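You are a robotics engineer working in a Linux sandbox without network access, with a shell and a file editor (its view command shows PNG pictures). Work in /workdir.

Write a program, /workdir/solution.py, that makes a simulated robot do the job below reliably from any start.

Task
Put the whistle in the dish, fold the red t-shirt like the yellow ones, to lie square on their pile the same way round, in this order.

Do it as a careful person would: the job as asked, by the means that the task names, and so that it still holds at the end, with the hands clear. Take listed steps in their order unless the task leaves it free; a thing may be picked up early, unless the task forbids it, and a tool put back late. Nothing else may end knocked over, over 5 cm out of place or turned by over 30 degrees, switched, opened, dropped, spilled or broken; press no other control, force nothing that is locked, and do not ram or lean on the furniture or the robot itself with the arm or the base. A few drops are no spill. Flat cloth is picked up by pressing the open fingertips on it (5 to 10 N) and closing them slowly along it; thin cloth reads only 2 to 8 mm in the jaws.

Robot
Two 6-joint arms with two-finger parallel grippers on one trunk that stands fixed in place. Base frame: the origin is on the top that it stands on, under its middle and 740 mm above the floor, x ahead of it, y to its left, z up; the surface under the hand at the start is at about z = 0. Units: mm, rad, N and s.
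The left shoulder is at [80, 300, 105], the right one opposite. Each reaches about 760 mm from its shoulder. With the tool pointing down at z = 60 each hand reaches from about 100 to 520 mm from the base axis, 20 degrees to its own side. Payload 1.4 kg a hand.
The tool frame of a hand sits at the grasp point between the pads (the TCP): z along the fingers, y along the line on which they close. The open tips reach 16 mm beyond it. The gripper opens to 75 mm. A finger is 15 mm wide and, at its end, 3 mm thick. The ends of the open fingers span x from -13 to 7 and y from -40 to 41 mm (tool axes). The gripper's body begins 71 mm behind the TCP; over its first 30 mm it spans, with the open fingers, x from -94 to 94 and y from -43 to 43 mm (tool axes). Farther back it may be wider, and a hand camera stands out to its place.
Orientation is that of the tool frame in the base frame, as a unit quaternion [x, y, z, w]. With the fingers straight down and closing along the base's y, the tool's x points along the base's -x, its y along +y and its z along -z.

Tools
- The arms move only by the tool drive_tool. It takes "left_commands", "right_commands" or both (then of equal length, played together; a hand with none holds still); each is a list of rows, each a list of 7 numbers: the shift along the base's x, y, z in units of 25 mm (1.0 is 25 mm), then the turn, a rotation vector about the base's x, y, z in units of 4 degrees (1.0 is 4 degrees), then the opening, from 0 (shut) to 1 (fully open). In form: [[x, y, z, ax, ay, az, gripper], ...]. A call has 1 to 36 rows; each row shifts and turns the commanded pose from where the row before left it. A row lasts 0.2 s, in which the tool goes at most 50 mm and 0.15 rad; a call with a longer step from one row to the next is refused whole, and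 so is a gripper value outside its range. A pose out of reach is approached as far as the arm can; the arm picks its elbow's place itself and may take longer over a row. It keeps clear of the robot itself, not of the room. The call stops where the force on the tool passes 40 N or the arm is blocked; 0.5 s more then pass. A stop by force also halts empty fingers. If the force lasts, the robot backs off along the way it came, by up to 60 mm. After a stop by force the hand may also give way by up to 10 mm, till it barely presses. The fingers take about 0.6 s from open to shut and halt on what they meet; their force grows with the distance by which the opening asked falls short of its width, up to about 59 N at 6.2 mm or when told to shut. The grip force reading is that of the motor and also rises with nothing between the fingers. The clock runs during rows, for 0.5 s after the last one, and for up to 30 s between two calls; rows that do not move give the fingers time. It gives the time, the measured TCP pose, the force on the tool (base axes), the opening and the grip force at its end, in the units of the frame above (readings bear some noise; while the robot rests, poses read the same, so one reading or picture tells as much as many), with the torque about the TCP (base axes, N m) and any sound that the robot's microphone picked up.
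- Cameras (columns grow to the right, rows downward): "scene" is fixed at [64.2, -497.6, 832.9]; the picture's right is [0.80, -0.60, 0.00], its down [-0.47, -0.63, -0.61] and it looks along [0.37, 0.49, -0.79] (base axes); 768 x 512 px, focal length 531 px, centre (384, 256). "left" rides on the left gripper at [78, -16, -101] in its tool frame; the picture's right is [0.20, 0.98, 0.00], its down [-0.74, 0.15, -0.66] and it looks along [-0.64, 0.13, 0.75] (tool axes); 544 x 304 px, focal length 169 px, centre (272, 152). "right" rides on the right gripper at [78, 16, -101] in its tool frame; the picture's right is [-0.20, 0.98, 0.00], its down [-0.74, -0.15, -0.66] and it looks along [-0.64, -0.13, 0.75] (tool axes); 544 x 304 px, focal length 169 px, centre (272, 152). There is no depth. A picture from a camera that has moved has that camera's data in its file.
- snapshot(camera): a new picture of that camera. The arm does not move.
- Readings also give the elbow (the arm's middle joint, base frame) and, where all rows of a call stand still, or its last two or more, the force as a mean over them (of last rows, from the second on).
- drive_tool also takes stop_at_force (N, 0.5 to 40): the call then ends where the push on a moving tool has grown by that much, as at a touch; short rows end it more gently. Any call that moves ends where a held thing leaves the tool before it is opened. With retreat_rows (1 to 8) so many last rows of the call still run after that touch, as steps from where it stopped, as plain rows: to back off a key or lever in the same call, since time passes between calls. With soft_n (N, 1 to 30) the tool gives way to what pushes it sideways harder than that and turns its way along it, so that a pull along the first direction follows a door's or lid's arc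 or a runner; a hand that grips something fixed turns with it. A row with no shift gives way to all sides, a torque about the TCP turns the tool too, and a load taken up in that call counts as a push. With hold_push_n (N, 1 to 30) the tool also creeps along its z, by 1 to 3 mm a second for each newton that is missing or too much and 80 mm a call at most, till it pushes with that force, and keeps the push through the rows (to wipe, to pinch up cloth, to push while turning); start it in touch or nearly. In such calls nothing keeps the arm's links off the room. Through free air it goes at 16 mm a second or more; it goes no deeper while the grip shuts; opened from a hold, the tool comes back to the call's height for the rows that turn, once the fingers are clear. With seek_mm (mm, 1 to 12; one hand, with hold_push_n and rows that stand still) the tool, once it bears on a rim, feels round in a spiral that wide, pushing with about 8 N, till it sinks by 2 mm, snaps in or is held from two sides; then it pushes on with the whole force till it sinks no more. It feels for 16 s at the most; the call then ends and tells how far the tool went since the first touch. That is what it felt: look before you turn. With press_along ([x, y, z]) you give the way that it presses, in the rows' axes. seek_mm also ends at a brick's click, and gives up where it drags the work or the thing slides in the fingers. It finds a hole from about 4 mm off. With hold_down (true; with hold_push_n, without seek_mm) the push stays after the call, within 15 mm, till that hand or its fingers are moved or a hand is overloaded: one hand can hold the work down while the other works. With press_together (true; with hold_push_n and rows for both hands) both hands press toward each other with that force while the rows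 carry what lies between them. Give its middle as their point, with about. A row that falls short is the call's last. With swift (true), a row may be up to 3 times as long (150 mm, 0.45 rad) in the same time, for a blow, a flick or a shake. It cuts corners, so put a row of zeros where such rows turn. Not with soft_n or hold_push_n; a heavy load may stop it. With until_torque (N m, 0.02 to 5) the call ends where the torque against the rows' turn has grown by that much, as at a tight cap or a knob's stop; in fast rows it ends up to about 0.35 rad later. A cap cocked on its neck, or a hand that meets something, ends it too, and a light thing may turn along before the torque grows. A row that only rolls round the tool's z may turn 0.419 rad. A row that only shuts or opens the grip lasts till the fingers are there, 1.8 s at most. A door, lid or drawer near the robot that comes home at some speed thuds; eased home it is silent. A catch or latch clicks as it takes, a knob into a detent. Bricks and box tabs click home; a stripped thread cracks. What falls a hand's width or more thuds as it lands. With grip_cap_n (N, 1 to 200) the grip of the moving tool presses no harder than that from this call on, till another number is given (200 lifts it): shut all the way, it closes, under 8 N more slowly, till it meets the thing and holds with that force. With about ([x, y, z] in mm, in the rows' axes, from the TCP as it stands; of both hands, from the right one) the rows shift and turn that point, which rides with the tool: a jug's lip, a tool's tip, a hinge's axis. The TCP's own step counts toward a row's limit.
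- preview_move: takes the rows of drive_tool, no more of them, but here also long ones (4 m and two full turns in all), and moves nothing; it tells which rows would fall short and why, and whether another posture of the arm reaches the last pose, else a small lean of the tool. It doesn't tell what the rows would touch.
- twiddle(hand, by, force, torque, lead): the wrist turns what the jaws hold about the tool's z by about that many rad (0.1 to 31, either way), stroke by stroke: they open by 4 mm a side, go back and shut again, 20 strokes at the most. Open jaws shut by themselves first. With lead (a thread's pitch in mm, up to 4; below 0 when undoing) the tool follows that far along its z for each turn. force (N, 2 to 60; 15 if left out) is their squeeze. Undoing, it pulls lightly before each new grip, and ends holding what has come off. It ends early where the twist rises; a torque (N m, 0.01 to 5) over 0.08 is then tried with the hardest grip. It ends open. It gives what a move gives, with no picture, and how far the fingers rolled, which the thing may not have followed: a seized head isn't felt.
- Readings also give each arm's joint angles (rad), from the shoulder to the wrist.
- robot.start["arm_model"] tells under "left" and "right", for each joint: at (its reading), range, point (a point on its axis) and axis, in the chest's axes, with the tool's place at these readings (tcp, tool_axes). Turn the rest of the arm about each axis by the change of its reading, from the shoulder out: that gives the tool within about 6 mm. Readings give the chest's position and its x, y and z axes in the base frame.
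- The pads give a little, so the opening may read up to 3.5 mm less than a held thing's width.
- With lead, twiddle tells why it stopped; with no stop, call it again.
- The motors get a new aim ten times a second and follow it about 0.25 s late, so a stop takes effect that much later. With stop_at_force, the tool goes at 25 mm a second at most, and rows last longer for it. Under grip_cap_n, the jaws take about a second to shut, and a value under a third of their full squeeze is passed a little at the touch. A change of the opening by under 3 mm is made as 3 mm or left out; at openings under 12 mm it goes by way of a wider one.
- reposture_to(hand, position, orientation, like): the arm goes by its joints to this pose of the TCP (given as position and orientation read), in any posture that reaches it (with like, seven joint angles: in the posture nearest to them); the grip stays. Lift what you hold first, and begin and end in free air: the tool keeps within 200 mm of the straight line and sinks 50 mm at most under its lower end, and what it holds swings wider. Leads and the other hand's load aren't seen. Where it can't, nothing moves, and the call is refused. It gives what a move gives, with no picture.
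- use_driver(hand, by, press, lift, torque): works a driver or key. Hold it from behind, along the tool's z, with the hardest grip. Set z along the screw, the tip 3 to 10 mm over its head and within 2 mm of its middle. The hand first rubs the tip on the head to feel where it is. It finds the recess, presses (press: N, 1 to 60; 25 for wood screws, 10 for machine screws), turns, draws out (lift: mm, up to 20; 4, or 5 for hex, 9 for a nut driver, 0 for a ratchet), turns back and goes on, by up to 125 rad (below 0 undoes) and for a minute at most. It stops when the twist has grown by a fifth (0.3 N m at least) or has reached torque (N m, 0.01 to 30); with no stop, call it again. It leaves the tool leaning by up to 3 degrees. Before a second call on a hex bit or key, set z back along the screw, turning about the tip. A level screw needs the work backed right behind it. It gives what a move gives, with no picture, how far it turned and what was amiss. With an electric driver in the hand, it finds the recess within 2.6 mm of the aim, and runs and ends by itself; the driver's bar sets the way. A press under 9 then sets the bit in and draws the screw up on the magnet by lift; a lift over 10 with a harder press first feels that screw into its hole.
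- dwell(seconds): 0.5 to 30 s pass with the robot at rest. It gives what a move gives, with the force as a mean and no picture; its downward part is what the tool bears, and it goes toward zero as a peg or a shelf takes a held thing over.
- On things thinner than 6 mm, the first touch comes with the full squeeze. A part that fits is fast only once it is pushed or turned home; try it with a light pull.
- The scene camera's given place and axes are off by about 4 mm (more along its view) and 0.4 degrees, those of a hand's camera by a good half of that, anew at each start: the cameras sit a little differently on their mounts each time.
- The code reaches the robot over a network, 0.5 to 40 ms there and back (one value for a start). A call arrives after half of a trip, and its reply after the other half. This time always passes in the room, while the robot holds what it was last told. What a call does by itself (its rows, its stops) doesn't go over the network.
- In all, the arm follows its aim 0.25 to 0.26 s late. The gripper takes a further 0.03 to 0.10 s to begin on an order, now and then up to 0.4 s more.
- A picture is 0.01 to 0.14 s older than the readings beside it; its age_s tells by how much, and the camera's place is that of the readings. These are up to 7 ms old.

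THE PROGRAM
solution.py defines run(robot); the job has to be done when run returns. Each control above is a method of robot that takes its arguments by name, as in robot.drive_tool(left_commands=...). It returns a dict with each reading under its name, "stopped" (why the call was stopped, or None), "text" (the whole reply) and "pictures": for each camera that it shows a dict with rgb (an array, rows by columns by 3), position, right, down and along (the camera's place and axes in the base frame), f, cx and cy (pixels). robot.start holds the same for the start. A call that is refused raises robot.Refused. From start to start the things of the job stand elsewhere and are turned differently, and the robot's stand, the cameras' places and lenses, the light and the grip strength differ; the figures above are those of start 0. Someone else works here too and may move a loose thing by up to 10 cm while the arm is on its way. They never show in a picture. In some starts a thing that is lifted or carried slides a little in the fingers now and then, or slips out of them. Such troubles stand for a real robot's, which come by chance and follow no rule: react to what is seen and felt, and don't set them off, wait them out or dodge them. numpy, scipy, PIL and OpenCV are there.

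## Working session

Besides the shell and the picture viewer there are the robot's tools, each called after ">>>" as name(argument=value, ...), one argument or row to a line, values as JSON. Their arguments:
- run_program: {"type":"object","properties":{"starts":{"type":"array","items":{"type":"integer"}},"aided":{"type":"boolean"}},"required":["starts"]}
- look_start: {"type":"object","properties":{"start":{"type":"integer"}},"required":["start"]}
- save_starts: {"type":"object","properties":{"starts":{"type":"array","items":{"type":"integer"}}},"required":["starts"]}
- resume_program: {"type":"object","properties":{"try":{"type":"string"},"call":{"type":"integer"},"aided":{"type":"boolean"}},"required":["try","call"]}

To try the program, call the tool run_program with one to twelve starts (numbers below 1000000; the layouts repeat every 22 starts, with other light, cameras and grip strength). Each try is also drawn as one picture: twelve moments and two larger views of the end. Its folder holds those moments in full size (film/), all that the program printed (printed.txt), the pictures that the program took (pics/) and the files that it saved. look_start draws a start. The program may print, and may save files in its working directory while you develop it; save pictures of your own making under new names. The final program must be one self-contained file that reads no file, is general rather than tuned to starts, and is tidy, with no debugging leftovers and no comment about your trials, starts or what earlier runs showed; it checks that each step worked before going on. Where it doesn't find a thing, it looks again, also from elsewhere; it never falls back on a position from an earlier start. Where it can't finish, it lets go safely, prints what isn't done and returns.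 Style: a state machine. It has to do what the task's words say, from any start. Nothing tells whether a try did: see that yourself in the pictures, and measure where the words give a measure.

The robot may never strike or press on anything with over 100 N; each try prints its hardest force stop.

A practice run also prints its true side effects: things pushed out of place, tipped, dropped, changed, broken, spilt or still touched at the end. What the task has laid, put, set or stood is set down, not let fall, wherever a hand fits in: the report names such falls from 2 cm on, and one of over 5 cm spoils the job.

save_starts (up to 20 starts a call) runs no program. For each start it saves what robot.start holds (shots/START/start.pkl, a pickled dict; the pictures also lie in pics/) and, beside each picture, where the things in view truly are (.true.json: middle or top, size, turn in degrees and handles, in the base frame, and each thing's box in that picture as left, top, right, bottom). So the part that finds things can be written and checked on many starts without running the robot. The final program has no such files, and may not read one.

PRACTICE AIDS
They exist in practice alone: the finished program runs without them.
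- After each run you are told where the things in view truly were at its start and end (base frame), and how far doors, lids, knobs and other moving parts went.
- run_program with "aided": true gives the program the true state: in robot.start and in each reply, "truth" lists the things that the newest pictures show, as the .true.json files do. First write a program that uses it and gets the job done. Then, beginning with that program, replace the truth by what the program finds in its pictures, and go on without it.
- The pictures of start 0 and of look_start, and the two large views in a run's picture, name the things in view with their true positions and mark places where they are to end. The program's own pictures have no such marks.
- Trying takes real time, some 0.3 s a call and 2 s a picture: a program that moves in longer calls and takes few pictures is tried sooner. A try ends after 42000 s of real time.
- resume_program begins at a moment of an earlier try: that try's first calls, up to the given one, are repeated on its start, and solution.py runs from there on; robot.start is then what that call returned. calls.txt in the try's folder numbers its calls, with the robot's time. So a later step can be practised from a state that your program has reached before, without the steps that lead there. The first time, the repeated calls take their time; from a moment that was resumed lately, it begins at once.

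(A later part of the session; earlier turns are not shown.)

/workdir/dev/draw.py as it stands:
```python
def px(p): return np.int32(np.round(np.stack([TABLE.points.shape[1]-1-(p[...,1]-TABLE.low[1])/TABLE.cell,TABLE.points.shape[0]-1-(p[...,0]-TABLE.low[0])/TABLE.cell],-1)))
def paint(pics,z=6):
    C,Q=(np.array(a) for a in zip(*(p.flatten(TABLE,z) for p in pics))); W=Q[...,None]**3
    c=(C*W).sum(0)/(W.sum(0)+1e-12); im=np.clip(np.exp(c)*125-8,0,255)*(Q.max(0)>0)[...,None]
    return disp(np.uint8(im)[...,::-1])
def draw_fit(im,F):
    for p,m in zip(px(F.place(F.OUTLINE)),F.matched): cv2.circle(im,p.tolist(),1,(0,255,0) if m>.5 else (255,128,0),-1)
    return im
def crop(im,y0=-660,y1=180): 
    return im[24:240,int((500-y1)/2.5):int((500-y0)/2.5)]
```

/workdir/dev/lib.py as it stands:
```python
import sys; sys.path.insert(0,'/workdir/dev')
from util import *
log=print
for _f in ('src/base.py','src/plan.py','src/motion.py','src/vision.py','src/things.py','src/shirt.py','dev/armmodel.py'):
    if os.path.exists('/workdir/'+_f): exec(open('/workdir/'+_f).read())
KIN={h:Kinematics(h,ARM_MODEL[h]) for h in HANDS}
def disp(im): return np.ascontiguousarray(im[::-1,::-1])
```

```bash
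cd /workdir; cat src/motion.py src/shirt.py
```

```text
class Arms:
    """Plays paths of tool poses on both arms and keeps the newest readings."""

    LINE, QUICK = (48.0, 0.14), (100.0, 0.3)

    def __init__(self, robot):
        self.robot = robot
        self.readings = robot.start
        self.plan = Planner(robot.start["arm_model"])
        self.kin = self.plan.kin
        self.grip = {h: min(self.width(h) / OPEN_MM, 1.0) for h in HANDS}
        self.aim = {h: self.pose(h) for h in HANDS}

    def read(self, hand, name):
        return np.array(self.readings[f"{hand}_{name}"], float)

    def width(self, hand):
        return float(self.read(hand, "gripper_width"))

    def pose(self, hand):
        axes = Rotation.from_quat(self.read(hand, "orientation")).as_matrix()
        return Pose(self.read(hand, "position"), axes, self.grip[hand])

    def joints(self, hand):
        return self.kin[hand].from_readings(self.read(hand, "joint angles"))

    def path(self, goals, start=None, pace=LINE, by_joints=False):
        """Rows of poses that take the hands to their goals together."""
        start = start or self.aim

        def poses(hand, count):
            a, b, kin = start[hand], goals[hand], self.kin[hand]
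            shares = np.arange(count + 1) / count
            if by_joints:
                qa, qb = kin.inverse(*a[:2])[0], kin.inverse(*b[:2])[0]
                return [Pose(*kin.forward(qa + (qb - qa) * s), b.grip) for s in shares]
            swing = turn_between(a.axes, b.axes)
            return [Pose(a.position + (b.position - a.position) * s, turn(swing * s) @ a.axes, b.grip)
                    for s in shares]

        count = 1
        while True:
            tracks = {h: poses(h, count) for h in goals}
            excess = max(max(norm(b.position - a.position) / pace[0],
                             norm(turn_between(a.axes, b.axes)) / pace[1])
                         for track in tracks.values() for a, b in zip(track, track[1:]))
            if excess <= 1:
                return [{h: tracks[h][k] for h in goals} for k in range(1, count + 1)]
            count = max(count + 1, int(count * excess))

    def through(self, stops, start=None, **how):
        """One path through several sets of goals."""
        rows = []
        for goals in stops:
            rows += self.path(goals, rows[-1] if rows else start, **how)
        return rows

    def commands(self, rows, start):
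        result = {}
        for hand in rows[0]:
            track = [start[hand]] + [row[hand] for row in rows]
            result[f"{hand}_commands"] = [
                [*map(float, (b.position - a.position) / 25),
                 *map(float, np.degrees(turn_between(a.axes, b.axes)) / 4), float(b.grip)]
                for a, b in zip(track, track[1:])]
        return result

    def settle(self, hands, sunk=0.0):
        """Take the measured poses as the ones aimed at, or as lying so far over them."""
        self.aim.update(self.shifted(hands, -sunk * UP))

    def play(self, rows, slack=45.0, **options):
        for first in range(0, len(rows), 36):
            part = rows[first:first + 36]
            commands = self.commands(part, self.aim)
            steps = np.abs(np.concatenate(list(commands.values())))
            long = norm(steps[:, :3]).max() > 1.98 or norm(steps[:, 3:6]).max() > 2.1
            self.readings = self.robot.drive_tool(**commands, **options, **({"swift": True} if long else {}))
            self.aim.update(part[-1])
            self.grip.update({h: p.grip for h, p in part[-1].items()})
            short = any(norm(self.pose(h).position - p.position) > slack for h, p in part[-1].items())
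            if self.readings["stopped"] or short:
                self.settle(part[-1])
                raise Stuck(self.readings["stopped"] or "a hand fell short of its goal")

    def move(self, *stops, **how):
        self.play(self.through(stops, **how))

    def shifted(self, hands, shift, grip=None):
        poses = {h: self.pose(h) for h in hands}
        return {h: Pose(p.position + shift, p.axes, p.grip if grip is None else grip) for h, p in poses.items()}

    def travel(self, *stops):
        """Through free air by the joints: both arms together or, where that is safer, one after the other."""
        hands, routes = list(stops[0]), []
        for order in [[hands]] + [[[h], [other(h)]] for h in hands if len(hands) == 2]:
            legs, rows = [], [self.aim]
            for group in order:
                legs.append(self.through([{h: stop[h] for h in group} for stop in stops], pace=self.QUICK, by_joints=True))
                rows += [{**rows[-1], **row} for row in legs[-1]]
            routes.append((self.plan.risk(rows) + 0.5 * len(order), legs))
        for leg in min(routes, key=lambda route: route[0])[1]:
            self.play(leg)
        self.settle(hands)

    def hover(self, poses, height):
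        """Bring the hands to so far over these poses, from above."""
        self.travel(*self.plan.track(poses, [{h: p._replace(position=p.position + z * UP) for h, p in poses.items()}
                                             for z in (height, height + 90)])[::-1])

    def take(self, grasps, push=6):
        """Set the fingertips down and close them along the table."""
        down = {h: g.pose for h, g in grasps.items()}
        rows = self.path({h: p._replace(position=p.position + 22 * UP) for h, p in down.items()}, pace=(25, 0.14))
        self.play(rows + self.path(down, rows[-1], pace=(8.1, 0.14)), slack=60)
        slides = 5 if any(norm(g.slide) > 5 for g in grasps.values()) else 0
        shares = [(0, 0)] * 3 + [(k / slides, 0) for k in range(1, slides + 1)] + [(1, k / 4) for k in (1, 2, 3, 4, 4)]
        self.play([{h: Pose(down[h].position + slid * g.slide + shut * (g.follow + g.pose.axes[:, 0]),
                            down[h].axes, g.pose.grip * (1 - shut)) for h, g in grasps.items()}
                   for slid, shut in shares], slack=70, hold_push_n=push, press_along=[0, 0, -1], grip_cap_n=200)
        self.settle(grasps, 12.0)
        self.check_hold(grasps)

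    def check_hold(self, hands):
        if min(self.width(h) for h in hands) < 1:
            raise Stuck("a hand is empty")

    def release(self, hands, grip=0.3):
        """Open a little, draw the fingers out along their length, and rise."""
        start = {h: self.aim[h]._replace(grip=grip) for h in hands}
        rows = [{h: p._replace(position=p.position - 0.6 * k * p.axes[:, 2]) for h, p in start.items()} for k in (1, 2, 3, 4)]
        stops = self.plan.track(start, [{h: p._replace(position=p.position - back * p.axes[:, 2] + up * UP + self.outward(h, p) * share)
                                         for h, p in start.items()} for back, up, share in ((28, 0, 0.4), (32, 55, 1))])
        self.play(rows + self.through(stops, rows[-1], pace=(30, 0.2), by_joints=True), slack=80)
        self.settle(hands)

    def outward(self, hand, pose):
        """The shift that takes a hand out of the cramped ring round its arm's base."""
        reach = (pose.position - self.kin[hand].base) * vec(1, 1, 0)
        return unit(reach) * max(160 - norm(reach), 0)


class Cloth:
    """The red shirt as it lies on the table."""

    def __init__(self, view):
        parts = blobs(TABLE.closed(TABLE.opened(view.red, 3), 5))
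        if not parts or parts[0].sum() * TABLE.cell ** 2 < 8000:
            raise Stuck("the red shirt is not in sight")
        near = TABLE.grown(parts[0], 30)
        red = np.any([part for part in parts if (part & near).any()], axis=0)
        white = (view.whiteness > 0.2) & TABLE.closed(red, 75)
        self.mask = ndimage.binary_fill_holes(TABLE.closed(red | white, 5))
        self.print = TABLE.opened(self.mask & ~red & (view.light > np.median(view.light[red]) + 0.45), 3)
        self.points = TABLE.points[self.mask]
        self.centre = self.points.mean(axis=0)
        self.area = len(self.points) * TABLE.cell ** 2
        self.face_up = self.print.sum() * TABLE.cell ** 2 > 900
        self.depth = cv2.GaussianBlur(TABLE.depth(self.mask), (0, 0), 1.5)
        slope = -np.stack(np.gradient(self.depth), axis=-1)
        self.normals = slope / (norm(slope)[..., None] + 1e-6)
        rim = TABLE.grown(self.mask, 8) & ~self.mask
        self.hidden = (rim & ~view.seen).sum() / rim.sum()

    def extreme(self, outward, near=None, radius=50):
        """The cloth's farthest point in a direction, or the farthest one near a given point."""
        points = self.points
        if near is not None:
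            distances = norm(points - near)
            points = points[distances < max(radius, distances.min() + 15)]
        reach = points @ outward
        return points[reach > reach.max() - 3].mean(axis=0)

    def nearest_edge(self, point):
        rim = TABLE.points[np.abs(self.depth) < TABLE.cell]
        return rim[norm(rim - point).argmin()]

    def inward(self, point):
        return unit(self.points[norm(self.points - point) < 60].mean(axis=0) - point)

    def ends(self):
        """The two points that lie farthest apart, the left one first."""
        ways = heading(np.radians(np.arange(0, 180, 5)))
        way = ways[np.ptp(self.points @ ways.T, axis=0).argmax()]
        return self.extreme(way), self.extreme(-way)


def trace(corners, step):
    """Evenly spaced points round a counter-clockwise polygon, and the outward normals there."""
    points, normals = [], []
    for a, b in zip(corners, np.roll(corners, -1, axis=0)):
        count = max(round(norm(b - a) / step), 1)
        points += [a + (b - a) * (k + 0.5) / count for k in range(count)]
        normals += [np.cross(unit(b - a), UP)] * count
    return np.array(points), np.array(normals)


class Fit:
    """A t-shirt's cutting pattern, bent so as to follow the cloth's outline.

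    In the pattern u runs across the shirt and v from the hem to the collar; seen from above with
    the collar ahead, u runs to the right."""

    HEM, TIP, SHOULDER, NECK = vec(150, 0, 0), vec(248, 310, 0), vec(128, 388, 0), vec(56, 427, 0)
    HALF = np.array([HEM, (155, 245, 0), (198, 232, 0), TIP, SHOULDER, NECK])
    CORNERS = np.vstack([HALF, [(0, 412, 0)], HALF[::-1] * (-1, 1, 1)])
    PRINT = np.array([(-75, 215, 0), (75, 215, 0), (75, 300, 0), (0, 340, 0), (-75, 300, 0)], float)
    MIDDLE = vec(0, 220, 0)
    STEP = 12.0
    OUTLINE, NORMALS = trace(CORNERS, STEP)
    KNOTS = np.array([(u, v, 0) for u in range(-240, 241, 120) for v in range(0, 441, 110)])

    def __init__(self, cloth, middle, angle):
        self.cloth, self.middle, self.angle = cloth, middle, angle
        self.rotation = turn((angle - np.pi / 2) * UP)
        basis = self.basis(self.OUTLINE)
        self.bend = np.zeros((basis.shape[1], 2))
        for spread in (30, 30, 22, 22, 16, 16, 12, 12):
            depth, normals, agree = self.compare()
            weights = agree / (1 + (depth / np.where(depth > 0, 2 * spread, spread)) ** 2) ** 2 / 8 ** 2
            rows = (basis[:, :, None] * normals[:, None, :]).reshape(len(basis), -1)
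            wanted = depth + rows @ self.bend.ravel()
            self.bend = np.linalg.solve((rows.T * weights) @ rows + np.eye(rows.shape[1]),
                                        (rows.T * weights) @ wanted).reshape(-1, 2)
        depth, _, agree = self.compare()
        self.matched = agree * np.exp(-(depth / 9) ** 2)
        self.spill = (cloth.mask & ~TABLE.grown(self.region(self.CORNERS), 8)).sum() * TABLE.cell ** 2
        self.cover = cloth.area / (self.region(self.CORNERS).sum() * TABLE.cell ** 2)
        zone = self.region(self.PRINT)
        self.print_in, self.print_out = ((cloth.print & part).sum() * TABLE.cell ** 2 for part in (zone, ~zone))
        self.score = (self.matched.sum() * self.STEP - self.spill / 20 - 6 * (self.bend ** 2).sum()
                      + (self.print_in - self.print_out) / 25)

    @classmethod
    def best(cls, cloth):
        """Try the stiff pattern in all places and turns, and bend the most promising ones."""
        cell, half, found = 4 * TABLE.cell, 32, []
        edge = np.exp(-(cloth.depth / 22) ** 2)[..., None] * cloth.normals
        image = np.float32(np.dstack([edge, cloth.mask, cloth.print]))
        image = np.pad(cv2.blur(image, (4, 4))[::4, ::4], ((half, half), (half, half), (0, 0)))
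        for angle in np.radians(np.arange(0, 360, 6)):
            rotation = turn((angle - np.pi / 2) * UP)

            def cells(points):
                return np.int32(((points - cls.MIDDLE) @ rotation.T)[:, :2] / cell + half + 0.5)

            layers = np.zeros((4, 2 * half + 1, 2 * half + 1), np.float32)
            layers[(slice(2), *cells(cls.OUTLINE).T)] = cls.STEP * (cls.NORMALS @ rotation.T)[:, :2].T
            cv2.fillPoly(layers[2], [cells(cls.CORNERS)[:, ::-1]], cell ** 2 / 40)
            cv2.fillPoly(layers[3], [cells(cls.PRINT)[:, ::-1]], cell ** 2 / 20)
            _, score, _, at = cv2.minMaxLoc(cv2.matchTemplate(image, np.dstack(layers), cv2.TM_CCORR))
            found.append((score, TABLE.low + cell * vec(at[1], at[0], 0), angle))
        scores = np.array([f[0] for f in found])
        peaks = np.flatnonzero(scores == ndimage.maximum_filter1d(scores, 3, mode="wrap"))
        return max((cls(cloth, *found[k][1:]) for k in peaks[np.argsort(-scores[peaks])[:10]]), key=lambda f: f.score)

    def basis(self, points):
        bumps = np.exp(-(norm(points[..., None, :] - self.KNOTS) / 130) ** 2)
        return np.concatenate([10 * bumps, 0.06 * (points - self.MIDDLE)[..., :2], 30 + 0 * points[..., :1]], axis=-1)

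    def place(self, points):
        """Where points of the pattern lie on the table."""
        return self.middle + (points - self.MIDDLE) @ self.rotation.T + self.basis(points) @ self.bend @ np.eye(2, 3)

    def region(self, corners):
        cells = np.int32((self.place(trace(corners, 10)[0]) - TABLE.low)[:, 1::-1] / TABLE.cell + 0.5)
        return cv2.fillPoly(np.zeros(self.cloth.mask.shape, np.uint8), [cells], 1) > 0

    def compare(self):
        """For the pattern's outline: how deep in the cloth, the cloth's normal, and how well they agree."""
        points = self.place(self.OUTLINE)
        normals = np.stack([TABLE.sample(self.cloth.normals[..., k], points, 1) for k in (0, 1)], axis=-1)
        cosine = (normals * (self.NORMALS @ self.rotation.T)[:, :2]).sum(axis=-1)
        return TABLE.sample(self.cloth.depth, points, 1), normals, np.clip((cosine - 0.6) / 0.25, 0, 1)

    def support(self, point, radius=90):
        """The share of the pattern's outline round one of its points that the cloth follows."""
        return self.matched[norm(self.OUTLINE - point) < radius].mean()
```

```bash
cd /workdir; cat src/vision.py src/things.py; cat dev/trace.py dev/looks.py dev/brief.sh dev/mk.sh
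```

```text
class Grid:
    """Square cells over a part of the table; the first index runs along x, the second along y."""

    def __init__(self, low, high, cell):
        self.low, self.cell = at_height(low, 0), cell
        steps = [np.arange(a, b, cell) for a, b in zip(low[:2], high[:2])]
        self.points = np.stack(np.meshgrid(*steps, [0.0], indexing="ij"), axis=-1)[:, :, 0]

    def sample(self, image, points, order=0):
        index = np.moveaxis((points - self.low)[..., :2], -1, 0) / self.cell
        return ndimage.map_coordinates(image.astype(np.float32), index, order=order, mode="nearest")

    def depth(self, mask):
        """Distance to the outline of the mask: above zero inside it, below zero outside."""
        inside, outside = (cv2.distanceTransform(np.uint8(m), cv2.DIST_L2, 5) for m in (mask, ~mask))
        return np.where(mask, inside - 0.5, 0.5 - outside) * self.cell

    def disc(self, radius):
        size = 2 * int(radius / self.cell + 0.5) + 1
        return cv2.getStructuringElement(cv2.MORPH_ELLIPSE, (size, size))

    def opened(self, mask, radius):
        return cv2.morphologyEx(np.uint8(mask), cv2.MORPH_OPEN, self.disc(radius)) > 0

    def closed(self, mask, radius):
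        return cv2.morphologyEx(np.uint8(mask), cv2.MORPH_CLOSE, self.disc(radius)) > 0

    def grown(self, mask, radius):
        return cv2.dilate(np.uint8(mask), self.disc(radius)) > 0

    def rectangle(self, mask):
        """The tightest rectangle round a mask, with the bearing of its long side."""
        centre, size, angle = cv2.minAreaRect(np.float32(self.points[mask][:, :2]))
        angle = np.radians(angle) + (np.pi / 2 if size[0] < size[1] else 0)
        return Block(at_height(centre, 0), wrap(angle, np.pi), (vec(max(size), min(size)) + self.cell) / 2, 0.0)

    def hull(self, mask):
        cells = np.int32(np.argwhere(mask)[:, ::-1])
        return cv2.fillConvexPoly(np.zeros(mask.shape, np.uint8), cv2.convexHull(cells), 1) > 0


TABLE = Grid((40, -800), (680, 500), 2.5)


def blobs(mask):
    """The connected parts of a mask, largest first."""
    labels, count = ndimage.label(mask)
    sizes = np.bincount(labels.ravel())[1:]
    return [labels == k + 1 for k in np.argsort(-sizes)[:min(count, 8)]]


class Picture:
    """A camera picture, with the robot's own parts blanked out."""

    def __init__(self, data, balls, radii, gripper=None):
        self.rgb = np.float32(data["rgb"])
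        self.position = np.array(data["position"], float)
        self.axes = np.array([data["right"], data["down"], data["along"]], float)
        self.focal, self.centre = data["f"], vec(data["cx"], data["cy"]) - 0.5
        self.neutral, self.trust = np.zeros(3), 1.0
        self.clear = np.full(self.rgb.shape[:2], 255, np.uint8)
        for pixel, depth, radius in zip(*self.project(balls), radii):
            if depth > radius + 20:
                stretch = np.hypot(1, norm(pixel - self.centre) / self.focal)
                cv2.circle(self.clear, np.int32(pixel).tolist(), int((radius + 8) * self.focal / depth * stretch), 0, -1)
        if gripper is not None:
            hull = cv2.convexHull(np.int32(self.project(gripper)[0]))
            cv2.fillConvexPoly(self.clear, hull, 0)
            cv2.polylines(self.clear, [hull], True, 0, 9)

    def project(self, points):
        local = (points - self.position) @ self.axes.T
        return self.centre + self.focal * local[..., :2] / np.maximum(local[..., 2:], 1), local[..., 2]

    def flatten(self, grid, z):
        """Logarithms of the colours seen on the level z, against the table top's own, and how well
        each cell is seen (0: not at all)."""
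        points = grid.points + z * UP
        pixels, depth = self.project(points)
        pixels = np.float32(np.clip(pixels, -9, 9999))
        colours = cv2.remap(self.rgb, pixels, None, cv2.INTER_LINEAR, borderMode=cv2.BORDER_REPLICATE)
        seen = (cv2.remap(self.clear, pixels, None, cv2.INTER_LINEAR) == 255) & (depth > 1)
        distance = norm(points - self.position)
        steepness = (self.position[2] - z) / distance
        quality = seen * (steepness > 0.35) * steepness ** 2 * self.focal / distance
        return np.log(colours + 8) - self.neutral, self.trust * quality

    def table_colour(self):
        """The commonest grey on the table, or None where too little of it shows."""
        colours, quality = self.flatten(TABLE, 0)
        colours = colours[(quality > 0) & (np.abs(TABLE.points[..., 0] - 305) < 195)]
        colours = colours[np.abs(np.diff(colours)).max(axis=1) < 0.25]
        return np.median(colours, axis=0) if len(colours) > 500 else None


class View:
    """What pictures show on one level, sorted by colour; each cell comes from those that see it best."""

    def __init__(self, pictures, z, grid=TABLE):
        self.grid = grid
        colours, quality = (np.array(a) for a in zip(*(picture.flatten(grid, z) for picture in pictures)))
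        weights = quality[..., None] ** 3
        colours = (colours * weights).sum(axis=0) / (weights.sum(axis=0) + 1e-12)
        self.quality = quality.max(axis=0)
        self.seen = self.quality > 0
        self.light = colours.mean(axis=-1)
        red_green, green_blue = colours[..., 0] - colours[..., 1], colours[..., 1] - colours[..., 2]
        grey = (np.abs(red_green) < 0.22) & (np.abs(green_blue) < 0.22)
        self.red = self.seen & (red_green - green_blue > 0.35) & (red_green > 0.45)
        self.yellow = self.seen & (green_blue - red_green > 0.25) & (green_blue > 0.45)
        self.warmth = self.seen * np.minimum(red_green + green_blue, 4 * np.minimum(red_green, green_blue + 0.05))
        self.whiteness = self.seen * (self.light - np.abs(red_green) / 2 - np.abs(green_blue))
        self.bare = self.seen & grey & (np.abs(self.light) < 0.4)

    def grain(self):
        """The fine pattern of the bare table top, and where that shows."""
        bare = np.float32(~self.grid.grown(~self.bare, 8))
        fine, coarse = (cv2.GaussianBlur(np.float32(self.light) * bare, (0, 0), s)
                        / (cv2.GaussianBlur(bare, (0, 0), s) + 1e-6) for s in (1.2, 7))
        return np.clip(fine - coarse, -0.05, 0.05) * bare, bare


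class Eyes:
    """Takes pictures, and finds where a hand camera truly is from the pattern of the table top."""

    POLE = np.outer(np.arange(30, 900, 25), UP)
    POLE_RADII = np.where(POLE[:, 2] < 130, 45, 18)

    def __init__(self, arms):
        self.arms = arms
        self.neutral = {}
        self.grain, self.weight = np.zeros((2,) + TABLE.points.shape[:2], np.float32)
        self.errors = {h: [] for h in HANDS}

    def picture(self, camera):
        data = self.arms.robot.snapshot(camera=camera)["pictures"][camera]
        balls = [self.arms.kin[h].balls(self.arms.joints(h))[:12 if h == camera else None] for h in HANDS]
        radii = [Kinematics.RADII[:len(b)] for b in balls]
        picture = Picture(data, np.vstack(balls + [self.POLE]), np.concatenate(radii + [self.POLE_RADII]),
                          self.gripper_hull(camera) if camera in HANDS else None)
        if self.neutral.get(camera) is None:
            self.neutral[camera] = picture.table_colour()
        if self.neutral[camera] is not None:
            picture.neutral = self.neutral[camera]
        if camera in HANDS:
            tcp = self.arms.pose(camera).position
            local = picture.axes @ (tcp - picture.position)
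            if self.register(picture):
                self.errors[camera].append((tcp, picture.position + local @ picture.axes - tcp))
            else:
                picture.trust = 0.3
                picture.position = picture.position + self.error(camera, tcp)
        return picture

    def error(self, hand, point):
        """How far along the table a hand near this point truly is from where it is read."""
        if not self.errors[hand]:
            return np.zeros(3)
        places, errors = np.swapaxes(self.errors[hand], 0, 1)
        weights = 1 / (norm(places - point) ** 2 + 30 ** 2) ** 2
        return np.average(errors, axis=0, weights=weights) * vec(1, 1, 0)

    def gripper_hull(self, hand):
        pose, half = self.arms.pose(hand), self.arms.width(hand) / 2
        outline = ((5, half + 3, 12), (-14, half + 3, 16), (-2, half + 22, -62), (-80, half + 30, -55),
                   (-10, 62, -75), (-10, 55, -105), (-80, 55, -130))
        return pose.position + np.array([(x, side * y, z) for side in (-1, 1) for x, y, z in outline]) @ pose.axes.T

    def learn(self, picture):
        """Add the table's pattern from a picture of known pose, where none is known yet."""
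        pattern, bare = View([picture], 0).grain()
        new = (bare > 0) & (self.weight == 0) & (picture.trust == 1)
        self.grain[new], self.weight[new] = pattern[new], 1

    def matches(self, picture, reach):
        """Points of the table as the picture places them, and where their pattern truly lies."""
        pattern, bare = View([picture], 0).grain()
        padded, side, pairs = np.pad(self.grain, reach), 12, []
        for i in range(side, len(bare) - side, 7):
            for j in range(side, len(bare[0]) - side, 7):
                patch = np.s_[i - side:i + side, j - side:j + side]
                if bare[patch].mean() > 0.7 and self.weight[patch].mean() > 0.6:
                    window = padded[i - side:i + side + 2 * reach, j - side:j + side + 2 * reach]
                    _, score, _, at = cv2.minMaxLoc(cv2.matchTemplate(window, pattern[patch], cv2.TM_CCOEFF_NORMED))
                    if score > 0.45:
                        pairs.append(TABLE.points[i, j] + np.outer((0, TABLE.cell), vec(at[1] - reach, at[0] - reach, 0)))
        return np.swapaxes(np.reshape(pairs, (-1, 2, 3)), 0, 1)

    def register(self, picture):
        """Correct the picture's pose; tells whether that worked."""
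        position, axes, change = picture.position, picture.axes, np.zeros(6)

        def pose(change):
            return position + 9 * change[:3], axes @ turn(0.06 * change[3:]).T

        def misses(change):
            place, turned = pose(change)
            world = rays @ turned
            return (place - world * place[2] / world[:, 2:] - true)[:, :2]

        def residuals(change, spread):
            miss = misses(change)
            return np.append(miss / np.hypot(spread, norm(miss))[:, None], change / 2)

        for reach, spreads in ((24, (25, 10, 5)), (8, (5, 3)), (4, (3,))):
            seen, true = self.matches(picture, reach)
            if len(seen) < 12:
                break
            rays = (seen - picture.position) @ picture.axes.T
            for spread in spreads:
                change = optimize.least_squares(residuals, change, args=(spread,), max_nfev=30).x
            picture.position, picture.axes = pose(change)
        else:
            if (norm(misses(change)) < 3).sum() > max(10, 0.6 * len(seen)) and np.abs(change).max() < 4:
                return True
        picture.position, picture.axes = position, axes
        return False


WHISTLE_HALF, DISH_HALF, PILE_HALF = vec(27, 11), vec(51, 36), vec(108, 88)
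WHISTLE_TOP, DISH_TOP, PILE_TOP = 22.0, 18.0, 50.0


def find_box(strength, levels, half, limit):
    """The patch that stands out in strength and comes nearest to a rectangle of this size, or None."""
    best, area = None, 4 * half.prod() / TABLE.cell ** 2
    for level in levels:
        labels, _ = ndimage.label(strength > level, np.ones((3, 3)))
        sizes = np.bincount(labels.ravel())
        for label in np.flatnonzero((sizes > 0.3 * area) & (sizes < 2 * area)):
            patch = labels == label
            box, hull = TABLE.rectangle(patch), TABLE.hull(patch)
            around = TABLE.grown(hull, 12) & ~TABLE.grown(hull, 5)
            misfit = (np.abs(box.half - half).sum() + 30 * max(0.85 - hull.sum() * TABLE.cell ** 2 / (4 * box.half.prod()), 0)
                      + 25 * (strength[around] > level - 0.08).mean())
            if misfit < limit:
                best, limit = box, misfit
    return best


def find_whistle(pictures):
    view = View(pictures, WHISTLE_TOP / 2)
    cloth = TABLE.grown(TABLE.opened(view.red | view.yellow, 20), 12)
    box = find_box(np.where(cloth | ~view.seen, 9, view.warmth), np.arange(0.25, 1.3, 0.1), WHISTLE_HALF, 17)
    return box and box._replace(top=WHISTLE_TOP)


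def find_dish(pictures):
    view = View(pictures, DISH_TOP - 2)
    cloth = TABLE.closed(TABLE.opened(view.red | view.yellow, 15), 60)
    box = find_box(view.whiteness * ~cloth, np.arange(0.08, 0.6, 0.05), DISH_HALF, 11)
    return box and box._replace(top=DISH_TOP)


def find_pile(pictures):
    """The yellow pile, with its yaw pointing from the collar to the fold, or None."""
    views = [View(pictures, z) for z in (PILE_TOP - 4, 14)]
    parts = [blobs(TABLE.closed(TABLE.opened(view.yellow, 4), 15)) for view in views]
    if not all(parts):
        return None
    footprint = TABLE.hull(parts[0][0]) & TABLE.hull(parts[1][0])
    if not footprint.any():
        return None
    box = TABLE.rectangle(footprint)
    printed = box.holds(TABLE.points, -20) & views[0].seen & ~views[0].yellow
    if np.abs(box.half - PILE_HALF).max() > 14 or not printed.any():
        return None
    return box._replace(yaw=wrap(box.yaw + np.pi * (box.local(TABLE.points[printed])[:, 0].mean() < 0)), top=PILE_TOP)


def front_edge(pictures):
    """How far ahead the table top reaches."""
    bare = blobs(TABLE.opened(View(pictures, 0).bare, 8))
    return np.percentile(TABLE.points[bare[0]][:, 0], 99.5) + 12

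# ---- development only: logs every call and saves the readings with each picture
import time as _time, builtins as _b, json as _json, pickle as _pickle
_LOG=[]
def log(*a):
    if not _LOG: _LOG.append(open('log.txt','w'))
    _b.print(*map(_fmt,a),file=_LOG[0],flush=True)
def _fmt(v):
    if isinstance(v,Block): return f"<{v.centre[0]:.0f},{v.centre[1]:.0f} {np.degrees(v.yaw):.0f}d {2*v.half[0]:.0f}x{2*v.half[1]:.0f}>"
    if isinstance(v,dict): return '{'+' '.join(f'{k}:{_fmt(x)}' for k,x in v.items())+'}'
    if isinstance(v,(list,tuple,np.ndarray)): return '['+','.join(_fmt(x) for x in v)+']'
    if isinstance(v,(float,np.floating)): return f'{v:.0f}' if abs(v)>=20 or np.isinf(v) or v==round(v) else f'{v:.2f}'
    return str(v)
class Traced:
    def __init__(self,robot):
        self.r=robot; self.start=dict(robot.start); self.Refused=robot.Refused; self.w0=_time.time(); self.n=0; self.shots=0
        if 'left_position' not in self.start: self.start.update(robot.dwell(seconds=0.5))
        self.start.setdefault('arm_model',ARM_MODEL); self.last=self.start; self.truth=self.start.get('truth')
    def __getattr__(self,name):
        def call(**k):
            r=getattr(self.r,name)(**k); self.n+=1
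            if r.get('truth'): self.truth=r['truth']
            if name=='preview_move':
                if 'short' in r['text']: log('   preview:',r['text'].replace('\n',' / ')[:200])
            elif name=='snapshot':
                self.shots+=1
                _json.dump({k_:v for k_,v in self.last.items() if k_ not in ('pictures','text','arm_model','truth')}|{'truth':self.truth,'camera':k['camera']},open(f'state_{self.shots:03d}.json','w'))
                s=self.shirt()
                log(f"[{self.n}] snap {self.shots} {k['camera']}",{a:s[a] for a in ('own_corners','neck','lies_open','top_z') if a in s} if s and k['camera']=='scene' else '')
            else:
                self.last=r; hs=[h for h in HANDS if h+'_commands' in k] or HANDS
                extra=[l[:160] for l in r['text'].split('\n') if not l.startswith(('left_','right_','time','chest')) and 'joints allow' not in l]
                log(f"[{self.n}] w{_time.time()-self.w0:.0f} t{r['time']}",*[f"| {h[0]} {np.round(r[h+'_position']).astype(int).tolist()} F{np.round(r[h+'_force']).astype(int).tolist()} w{r[h+'_gripper_width']} g{r[h+'_grip_force']:.0f}" for h in hs],r['stopped'] or '',*extra)
            return r
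        return call
    def shirt(self):
        for t in self.truth or []:
            if t['name']=='red t-shirt': return t
MAX_STATES=40; MAX_ACTIONS=9
def dump(job,pictures):
    C,Q=(np.array(a) for a in zip(*(p.flatten(TABLE,6) for p in pictures))); W=Q[...,None]**3
    c=(C*W).sum(0)/(W.sum(0)+1e-12); im=np.uint8(np.clip(np.exp(c)*125-8,0,255)*(Q.max(0)>0)[...,None])
    job.dumps=getattr(job,'dumps',0)+1; f=job.fit; s=job.robot.shirt()
    _pickle.dump(dict(im=im,colours=np.float16(c),quality=np.float16(Q.max(0)),history=list(job.history),failures=job.failures,truth=job.robot.truth,call=job.robot.n,
        outline=f.place(f.OUTLINE),matched=f.matched,score=f.score,pile=tuple(job.pile),dish=tuple(job.dish),front=job.front,errors=job.eyes.errors,grain=np.float16(job.eyes.grain),weight=job.eyes.weight>0),open(f'look_{job.dumps:02d}.pkl','wb'))
    log('LOOK',job.dumps,'call',job.robot.n,job.history[-1:],f'score {f.score:.0f} spill {f.spill:.0f} area {job.cloth.area:.0f} print {f.print_in:.0f}/{f.print_out:.0f} hidden {job.cloth.hidden:.2f} trust',[p.trust for p in pictures],s and s.get('lies_open'))
"""looks.py RUN [starts...]: one row of looks per start"""
exec(open('/workdir/dev/lib.py').read()); exec(open('/workdir/dev/draw.py').read())
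run=sys.argv[1]; dirs=[d for d in sorted(glob.glob(f'/workdir/runs/{run}_start*')) if len(sys.argv)<3 or d.split('start')[-1] in sys.argv[2:]]
first=int(os.environ.get('FROM',1)); cols=int(os.environ.get('COLS',5)); ims=[]; lab=[]; sc=float(os.environ.get('SC',1))
Y0,Y1=eval(os.environ.get('YS','-620,120'))
for d in dirs:
    fs=sorted(glob.glob(d+'/look_*.pkl')); fs=fs[first-1:] if first>0 else fs[first:]
    prev=None
    for f in fs:
        L=pickle.load(open(f,'rb'))
        if prev==L['history'] and not os.environ.get('ALL'): continue
        prev=L['history']
        im=disp(L['im'][...,::-1])
        if not os.environ.get('NOFIT'):
            for p,m in zip(px(L['outline'])[::2],L['matched'][::2]): cv2.circle(im,p.tolist(),1,(0,255,0) if m>.5 else (255,128,0),-1)
        for t in L['truth'] or []:
            if t['name']=='red t-shirt':
                for k,p in enumerate(t['own_corners']+[t['neck']]): cv2.putText(im,'HHSSN'[k],(px(np.array(p))+(-3,3)).tolist(),0,.35,(255,255,255),1)
        im=crop(im,Y0,Y1)[8:]
        im=cv2.resize(im,None,fx=sc,fy=sc,interpolation=cv2.INTER_CUBIC)
        cv2.putText(im,f"{d.split('start')[-1]}.{int(f[-6:-4])} {(L['history'] or [''])[-1]} {L['score']:.0f}",(3,13),0,.45,(0,255,255),1); ims.append(im)
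montage(ims,cols,'/workdir/dev/m0.png')
#!/bin/bash
for d in /workdir/runs/$1_start${2:-*}; do echo "== ${d##*start} $(grep -o ' w[0-9]* t' $d/log.txt | tail -1)"; grep -E "${P:-TROUBLE|LOOK}" $d/log.txt | cut -c1-${W:-110} | uniq -c | sed 's/^ *//' | head -${N:-40}; done
#!/bin/bash
cd /workdir; cat src/base.py src/plan.py src/motion.py src/vision.py src/things.py src/shirt.py src/job.py dev/armmodel.py dev/trace.py "$@" > solution.py
```

```bash
cd /workdir; FROM=2 python3 dev/looks.py 038 53 54 57; ls runs | tail -30; ls runs/038_start53
```

```text
020_start4
021_start4
022_start4
023_start4
024_start4
025_start4
026_start4
027_start4
028_start4
029_start4
030_start4
031_start4
032_start4
033_start4
034_start4
035_start4
036_start4
037_start4
038_start44
038_start46
038_start47
038_start48
038_start52
038_start53
038_start54
038_start55
038_start57
038_start62
038_start64
038_start65
calls.txt
film
film.png
log.txt
look_01.pkl
look_02.pkl
look_03.pkl
look_04.pkl
look_05.pkl
look_06.pkl
look_07.pkl
look_08.pkl
look_09.pkl
look_10.pkl
look_11.pkl
look_12.pkl
look_13.pkl
look_14.pkl
look_15.pkl
look_16.pkl
pics
printed.txt
solution.py
state_001.json
state_002.json
state_003.json
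state_004.json
state_005.json
state_006.json
state_007.json
state_008.json
state_009.json
state_010.json
state_011.json
state_012.json
state_013.json
state_014.json
state_015.json
state_016.json
state_017.json
state_018.json
state_019.json
state_020.json
state_021.json
state_022.json
state_023.json
state_024.json
state_025.json
state_026.json
state_027.json
state_028.json
state_029.json
state_030.json
state_031.json
state_032.json
state_033.json
state_034.json
state_035.json
state_036.json
state_037.json
state_038.json
state_039.json
state_040.json
state_041.json
state_042.json
state_043.json
state_044.json
state_045.json
state_046.json
state_047.json
state_048.json
state_049.json
state_050.json
state_051.json
state_052.json
state_053.json
state_054.json
state_055.json
state_056.json
state_057.json
state_058.json
state_059.json
state_060.json
state_061.json
state_062.json
state_063.json
state_064.json
state_065.json
state_066.json
state_067.json
state_068.json
state_069.json
state_070.json
state_071.json
state_072.json
state_073.json
state_074.json
state_075.json
state_076.json
state_077.json
state_078.json
state_079.json
state_080.json
state_081.json
state_082.json
state_083.json
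state_084.json
state_085.json
state_086.json
state_087.json
state_088.json
state_089.json
state_090.json
state_091.json
state_092.json
```

View /workdir/dev/m0.png

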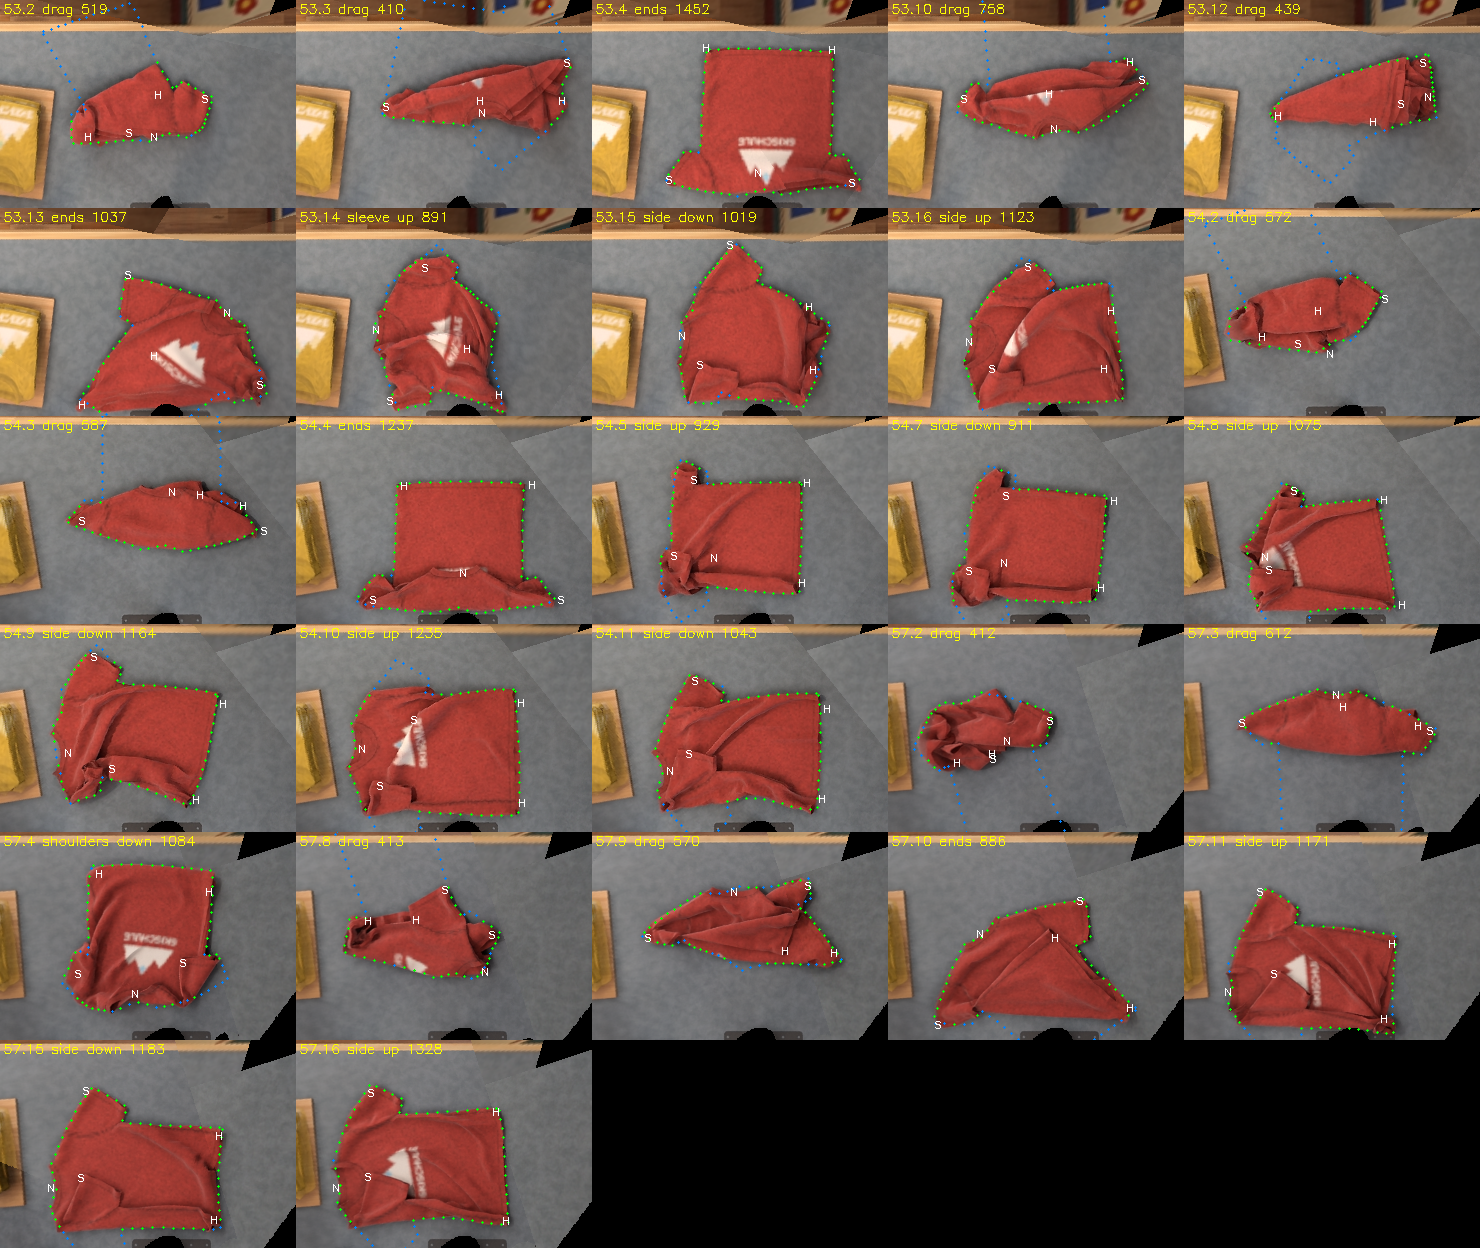

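```bash
cd /workdir; P="TROUBLE|option|LOOK" W=100 N=60 dev/brief.sh 038 53; P="TROUBLE|option|LOOK" W=100 N=60 dev/brief.sh 038 57
```

```text
== 53  w1599 t
1 LOOK 1 call 31 [] score 294 spill 88 area 29850 print 0/0 hidden 0.00 trust [1,1,1] 0.20
1 LOOK 2 call 43 [drag] score 519 spill 6 area 44994 print 0/0 hidden 0.00 trust [1,1,1] 0.30
1 LOOK 3 call 55 [drag] score 410 spill 6 area 54038 print 275/188 hidden 0.00 trust [1,1,1] 0.37
1 option ends [[330,-123],[427,-545]] 0.42
1 LOOK 4 call 71 [ends] score 1452 spill 256 area 125956 print 6950/1600 hidden 0.00 trust [1,1,1] 0.8
1 option first side [[135,-216],[454,-222]] 2.34
1 TROUBLE a hand is empty
1 LOOK 5 call 82 [ends] score 1423 spill 344 area 127250 print 6819/1762 hidden 0.00 trust [1,1,1] 0.8
1 option first side [[138,-215],[452,-225]] 1.77
1 TROUBLE a hand is empty
1 LOOK 6 call 93 [ends] score 1455 spill 194 area 127819 print 6769/1825 hidden 0.00 trust [1,1,1] 0.8
1 option first side [[139,-203],[446,-227]] 1.22
1 TROUBLE a hand is empty
1 LOOK 7 call 104 [ends] score 1474 spill 88 area 127062 print 6719/1669 hidden 0.00 trust [1,1,1] 0.8
1 option first side [[137,-208],[442,-225]] 1.50
1 TROUBLE a hand is empty
1 LOOK 8 call 115 [ends] score 1495 spill 44 area 126819 print 6825/1562 hidden 0.01 trust [1,1,1] 0.8
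1 option first side [[139,-194],[430,-223]] 1.05
1 TROUBLE a hand is empty
1 LOOK 9 call 126 [ends] score 1416 spill 56 area 124475 print 6875/1538 hidden 0.01 trust [1,1,1] 0.8
1 LOOK 10 call 138 [drag] score 758 spill 0 area 57556 print 700/62 hidden 0.00 trust [1,1,1] 0.37
1 option shoulders up [[301,-186],[327,-415]] 0.46
1 TROUBLE a hand is empty
1 LOOK 11 call 152 [drag] score 332 spill 6 area 24612 print 1512/1375 hidden 0.00 trust [1,1,1] 0.18
1 LOOK 12 call 164 [drag] score 439 spill 0 area 48244 print 0/0 hidden 0.00 trust [1,1,1] 0.32
1 option ends [[318,-124],[417,-478]] 0.38
1 LOOK 13 call 190 [ends] score 1037 spill 612 area 101375 print 6206/1356 hidden 0.04 trust [1,1,1,1,
1 option side up [[367,-329],[111,-99]] inf
1 option sleeve up [[400,-213],[111,-99]] 1.82
1 LOOK 14 call 204 [sleeve up] score 891 spill 125 area 85525 print 3106/1444 hidden 0.00 trust [1,1,1
1 option side up [[236,-118],[110,-381]] 4.57
1 option side down [[426,-174],[321,-349]] 0.99
1 LOOK 15 call 221 [side down] score 1019 spill 81 area 101800 print 0/0 hidden 0.00 trust [1,1,1] 0.6
1 option side up [[424,-200],[291,-446]] 1.01
1 LOOK 16 call 237 [side up] score 1123 spill 50 area 110294 print 1631/0 hidden 0.01 trust [1,1,1] 0.
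== 57  w1591 t
1 LOOK 1 call 31 [] score 312 spill 69 area 29638 print 0/0 hidden 0.00 trust [1,1,1] 0.20
1 LOOK 2 call 43 [drag] score 412 spill 88 area 43344 print 0/0 hidden 0.00 trust [1,1,1] 0.29
1 LOOK 3 call 55 [drag] score 612 spill 200 area 54838 print 0/0 hidden 0.00 trust [1,1,1] 0.38
1 option shoulders up [[369,-377],[384,-148]] inf
1 option shoulders down [[384,-148],[369,-377]] 0.47
1 LOOK 4 call 68 [shoulders down] score 1084 spill 194 area 111069 print 5825/1594 hidden 0.00 trust [
1 option first side [[177,-138],[494,-165]] 1.02
1 TROUBLE a hand fell short of its goal
1 LOOK 5 call 78 [shoulders down] score 1066 spill 288 area 111100 print 5631/1781 hidden 0.00 trust [
1 option first side [[176,-140],[490,-165]] 1.22
1 TROUBLE a hand fell short of its goal
1 LOOK 6 call 83 [shoulders down] score 1065 spill 219 area 111050 print 5612/1769 hidden 0.00 trust [
1 option first side [[177,-139],[486,-165]] 1.22
2 TROUBLE a hand fell short of its goal
1 LOOK 7 call 98 [shoulders down] score 1168 spill 75 area 112719 print 5369/2044 hidden 0.00 trust [1
1 LOOK 8 call 110 [drag] score 413 spill 38 area 52538 print 0/1081 hidden 0.00 trust [1,1,1] 0.36
1 LOOK 9 call 122 [drag] score 570 spill 94 area 65344 print 0/0 hidden 0.00 trust [1,1,1] 0.45
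1 option ends [[349,-45],[290,-472]] 0.06
1 LOOK 10 call 138 [ends] score 886 spill 12 area 96075 print 0/0 hidden 0.00 trust [1,1,1] 0.65
1 option side up [[379,-240],[157,-460]] 1.01
1 LOOK 11 call 153 [side up] score 1171 spill 0 area 107812 print 2944/1631 hidden 0.03 trust [1,1,1] 
1 option side down [[328,-48],[318,-387]] 0.07
1 TROUBLE a hand is empty
1 LOOK 12 call 164 [side up] score 1142 spill 0 area 106738 print 2925/1650 hidden 0.04 trust [1,1,1] 
1 option side down [[322,-57],[309,-378]] 0.06
1 TROUBLE a hand is empty
1 LOOK 13 call 183 [side up] score 1137 spill 0 area 106738 print 2906/1625 hidden 0.04 trust [1,1,1,1
1 option side down [[320,-63],[304,-373]] 0.10
1 TROUBLE a hand is empty
1 LOOK 14 call 202 [side up] score 1114 spill 0 area 105762 print 2956/1644 hidden 0.04 trust [1,1,1,1
1 option side down [[312,-71],[300,-371]] 0.10
1 LOOK 15 call 217 [side down] score 1183 spill 12 area 114875 print 0/0 hidden 0.00 trust [1,1,1] 0.7
1 option side up [[349,-65],[354,-411]] 0.11
1 LOOK 16 call 230 [side up] score 1328 spill 12 area 118194 print 4588/912 hidden 0.00 trust [1,1,1] 
```

```bash
cd /workdir; FROM=2 python3 dev/looks.py 038 62 64 65; sed -n '/LOOK 4 /,/LOOK 5 /p' runs/038_start53/log.txt | cut -c1-200; sed -n '/LOOK 4 /,/LOOK 6 /p' runs/038_start57/log.txt | cut -c1-200;  sed -n '/LOOK 11 /,/LOOK 12 /p' runs/038_start57/log.txt | cut -c1-200
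```

```text
LOOK 4 call 71 [ends] score 1452 spill 256 area 125956 print 6950/1600 hidden 0.00 trust [1,1,1] 0.80
option first side [[135,-216],[454,-222]] 2.34
STATE lay
[72] w433 t102.2 | l [138, -196, 92] F[0, -2, 0] w33.5 g0 | r [478, -239, 87] F[2, 0, 0] w41.6 g0 
[73] snap 29 left 
  aim left [9,10,0] wrong 0 3134
[74] snap 30 right 
  aim right [0,0,0] wrong 0 2278
[75] w436 t104.0 | l [155, -187, 51] F[0, 5, -1] w33.5 g0 | r [479, -233, 60] F[-2, 1, 0] w41.6 g0  left hand out of reach, approached as far as the arm can: row 5 (row 5: the arm would meet the other
[76] w458 t107.2 | l [154, -199, 22] F[0, -2, 2] w0.0 g41 | r [455, -231, 22] F[2, 0, 0] w1.6 g53  the left forearm leant on something, up to 5 N
TROUBLE a hand is empty
[77] w510 t113.9 | l [143, -183, 86] F[0, 1, 0] w34.0 g0 
[78] w519 t116.1 | r [462, -245, 104] F[4, 0, 0] w33.5 g0 
STATE inspect
[79] w521 t119.5 | l [392, 205, 464] F[1, -1, -2] w21.9 g0 | r [258, -556, 375] F[1, -1, 0] w22.7 g0 
[80] snap 31 scene {own_corners:[[470,-480,2],[478,-169,13],[149,-69,5],[131,-524,9]] neck:[161,-287,2] lies_open:0.82 top_z:32}
[81] snap 32 left 
[82] snap 33 right 
LOOK 5 call 82 [ends] score 1423 spill 344 area 127250 print 6819/1762 hidden 0.00 trust [1,1,1] 0.82
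LOOK 4 call 68 [shoulders down] score 1084 spill 194 area 111069 print 5825/1594 hidden 0.00 trust [1,1,1] 0.73
option first side [[177,-138],[494,-165]] 1.02
STATE lay
[69] w512 t103.6 | l [166, -134, 88] F[1, -3, 1] w33.6 g0 | r [514, -173, 83] F[2, 0, 0] w41.4 g0 
[70] snap 29 left 
  aim left [-7,-9,0] wrong 0 2838
[71] snap 30 right 
  aim right [0,7,0] wrong 0 4141
[72] w514 t104.9 | l [167, -134, 87] F[0, -1, 1] w33.6 g0 | r [515, -170, 86] F[2, 1, 0] w41.4 g0  left hand out of reach, approached as far as the arm can: row 1 (row 1: the arm would meet the other 
TROUBLE a hand fell short of its goal
[73] w515 t106.8 | l [164, -128, 166] F[1, -3, -1] w33.6 g0 
[74] w517 t108.9 | r [512, -186, 153] F[3, 1, 1] w33.6 g0 
STATE inspect
[75] w519 t112.3 | l [391, 199, 468] F[0, -2, 0] w22.7 g0 | r [253, -557, 376] F[1, -2, 2] w22.4 g0 
[76] snap 31 scene {own_corners:[[448,-402,4],[493,-127,1],[242,-75,6],[270,-338,20]] neck:[192,-218,33] lies_open:0.73 top_z:49}
[77] snap 32 left 
[78] snap 33 right 
LOOK 5 call 78 [shoulders down] score 1066 spill 288 area 111100 print 5631/1781 hidden 0.00 trust [1,1,1] 0.73
option first side [[176,-140],[490,-165]] 1.22
STATE lay
[79] w525 t117.2 | l [170, -140, 193] F[1, -1, 2] w33.6 g0 | r [506, -160, 181] F[0, 1, 0] w41.4 g0  left hand out of reach, approached as far as the arm can: row 14 (row 14: the arm would meet the ot
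TROUBLE a hand fell short of its goal
STATE inspect
[80] w527 t120.6 | l [392, 201, 455] F[2, 0, 2] w22.7 g0 | r [260, -553, 366] F[0, -1, 2] w22.4 g0 
[81] snap 34 scene {own_corners:[[448,-402,4],[493,-127,1],[242,-75,6],[270,-338,20]] neck:[192,-218,33] lies_open:0.73 top_z:49}
[82] snap 35 left 
[83] snap 36 right 
LOOK 6 call 83 [shoulders down] score 1065 spill 219 area 111050 print 5612/1769 hidden 0.00 trust [1,1,1] 0.73
LOOK 11 call 153 [side up] score 1171 spill 0 area 107812 print 2944/1631 hidden 0.03 trust [1,1,1] 0.72
option side down [[328,-48],[318,-387]] 0.07
STATE lay
[154] w1076 t235.2 | l [330, -27, 86] F[-1, 1, -1] w41.7 g0 | r [332, -397, 88] F[-1, 1, -1] w40.9 g0 
[155] snap 60 left 
  aim left [-1,-0,0] wrong 0 4227
[156] snap 61 right 
  aim right [1,1,0] wrong 0 4063
[157] w1087 t237.2 | l [327, -32, 38] F[2, -2, 1] w41.7 g0 | r [330, -398, 29] F[0, 0, 0] w40.9 g0 
[158] w1101 t239.3 | l [318, -46, 20] F[-1, 0, 0] w0.6 g0 | r [324, -391, 18] F[1, -1, 5] w3.4 g10 
TROUBLE a hand is empty
[159] w1120 t241.5 | l [318, -48, 92] F[2, -3, 0] w33.6 g0 
[160] w1139 t244.1 | r [314, -385, 94] F[0, 0, -1] w33.3 g0 
STATE inspect
[161] w1160 t247.2 | l [392, 201, 469] F[-1, -2, -2] w22.7 g0 | r [256, -556, 369] F[-1, 0, 0] w22.4 g0 
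[162] snap 62 scene {own_corners:[[131,-380,37],[317,-399,7],[445,-68,4],[243,-108,8]] neck:[200,10,5] lies_open:0.72 top_z:37}
[163] snap 63 left 
[164] snap 64 right 
LOOK 12 call 164 [side up] score 1142 spill 0 area 106738 print 2925/1650 hidden 0.04 trust [1,1,1] 0.72
```

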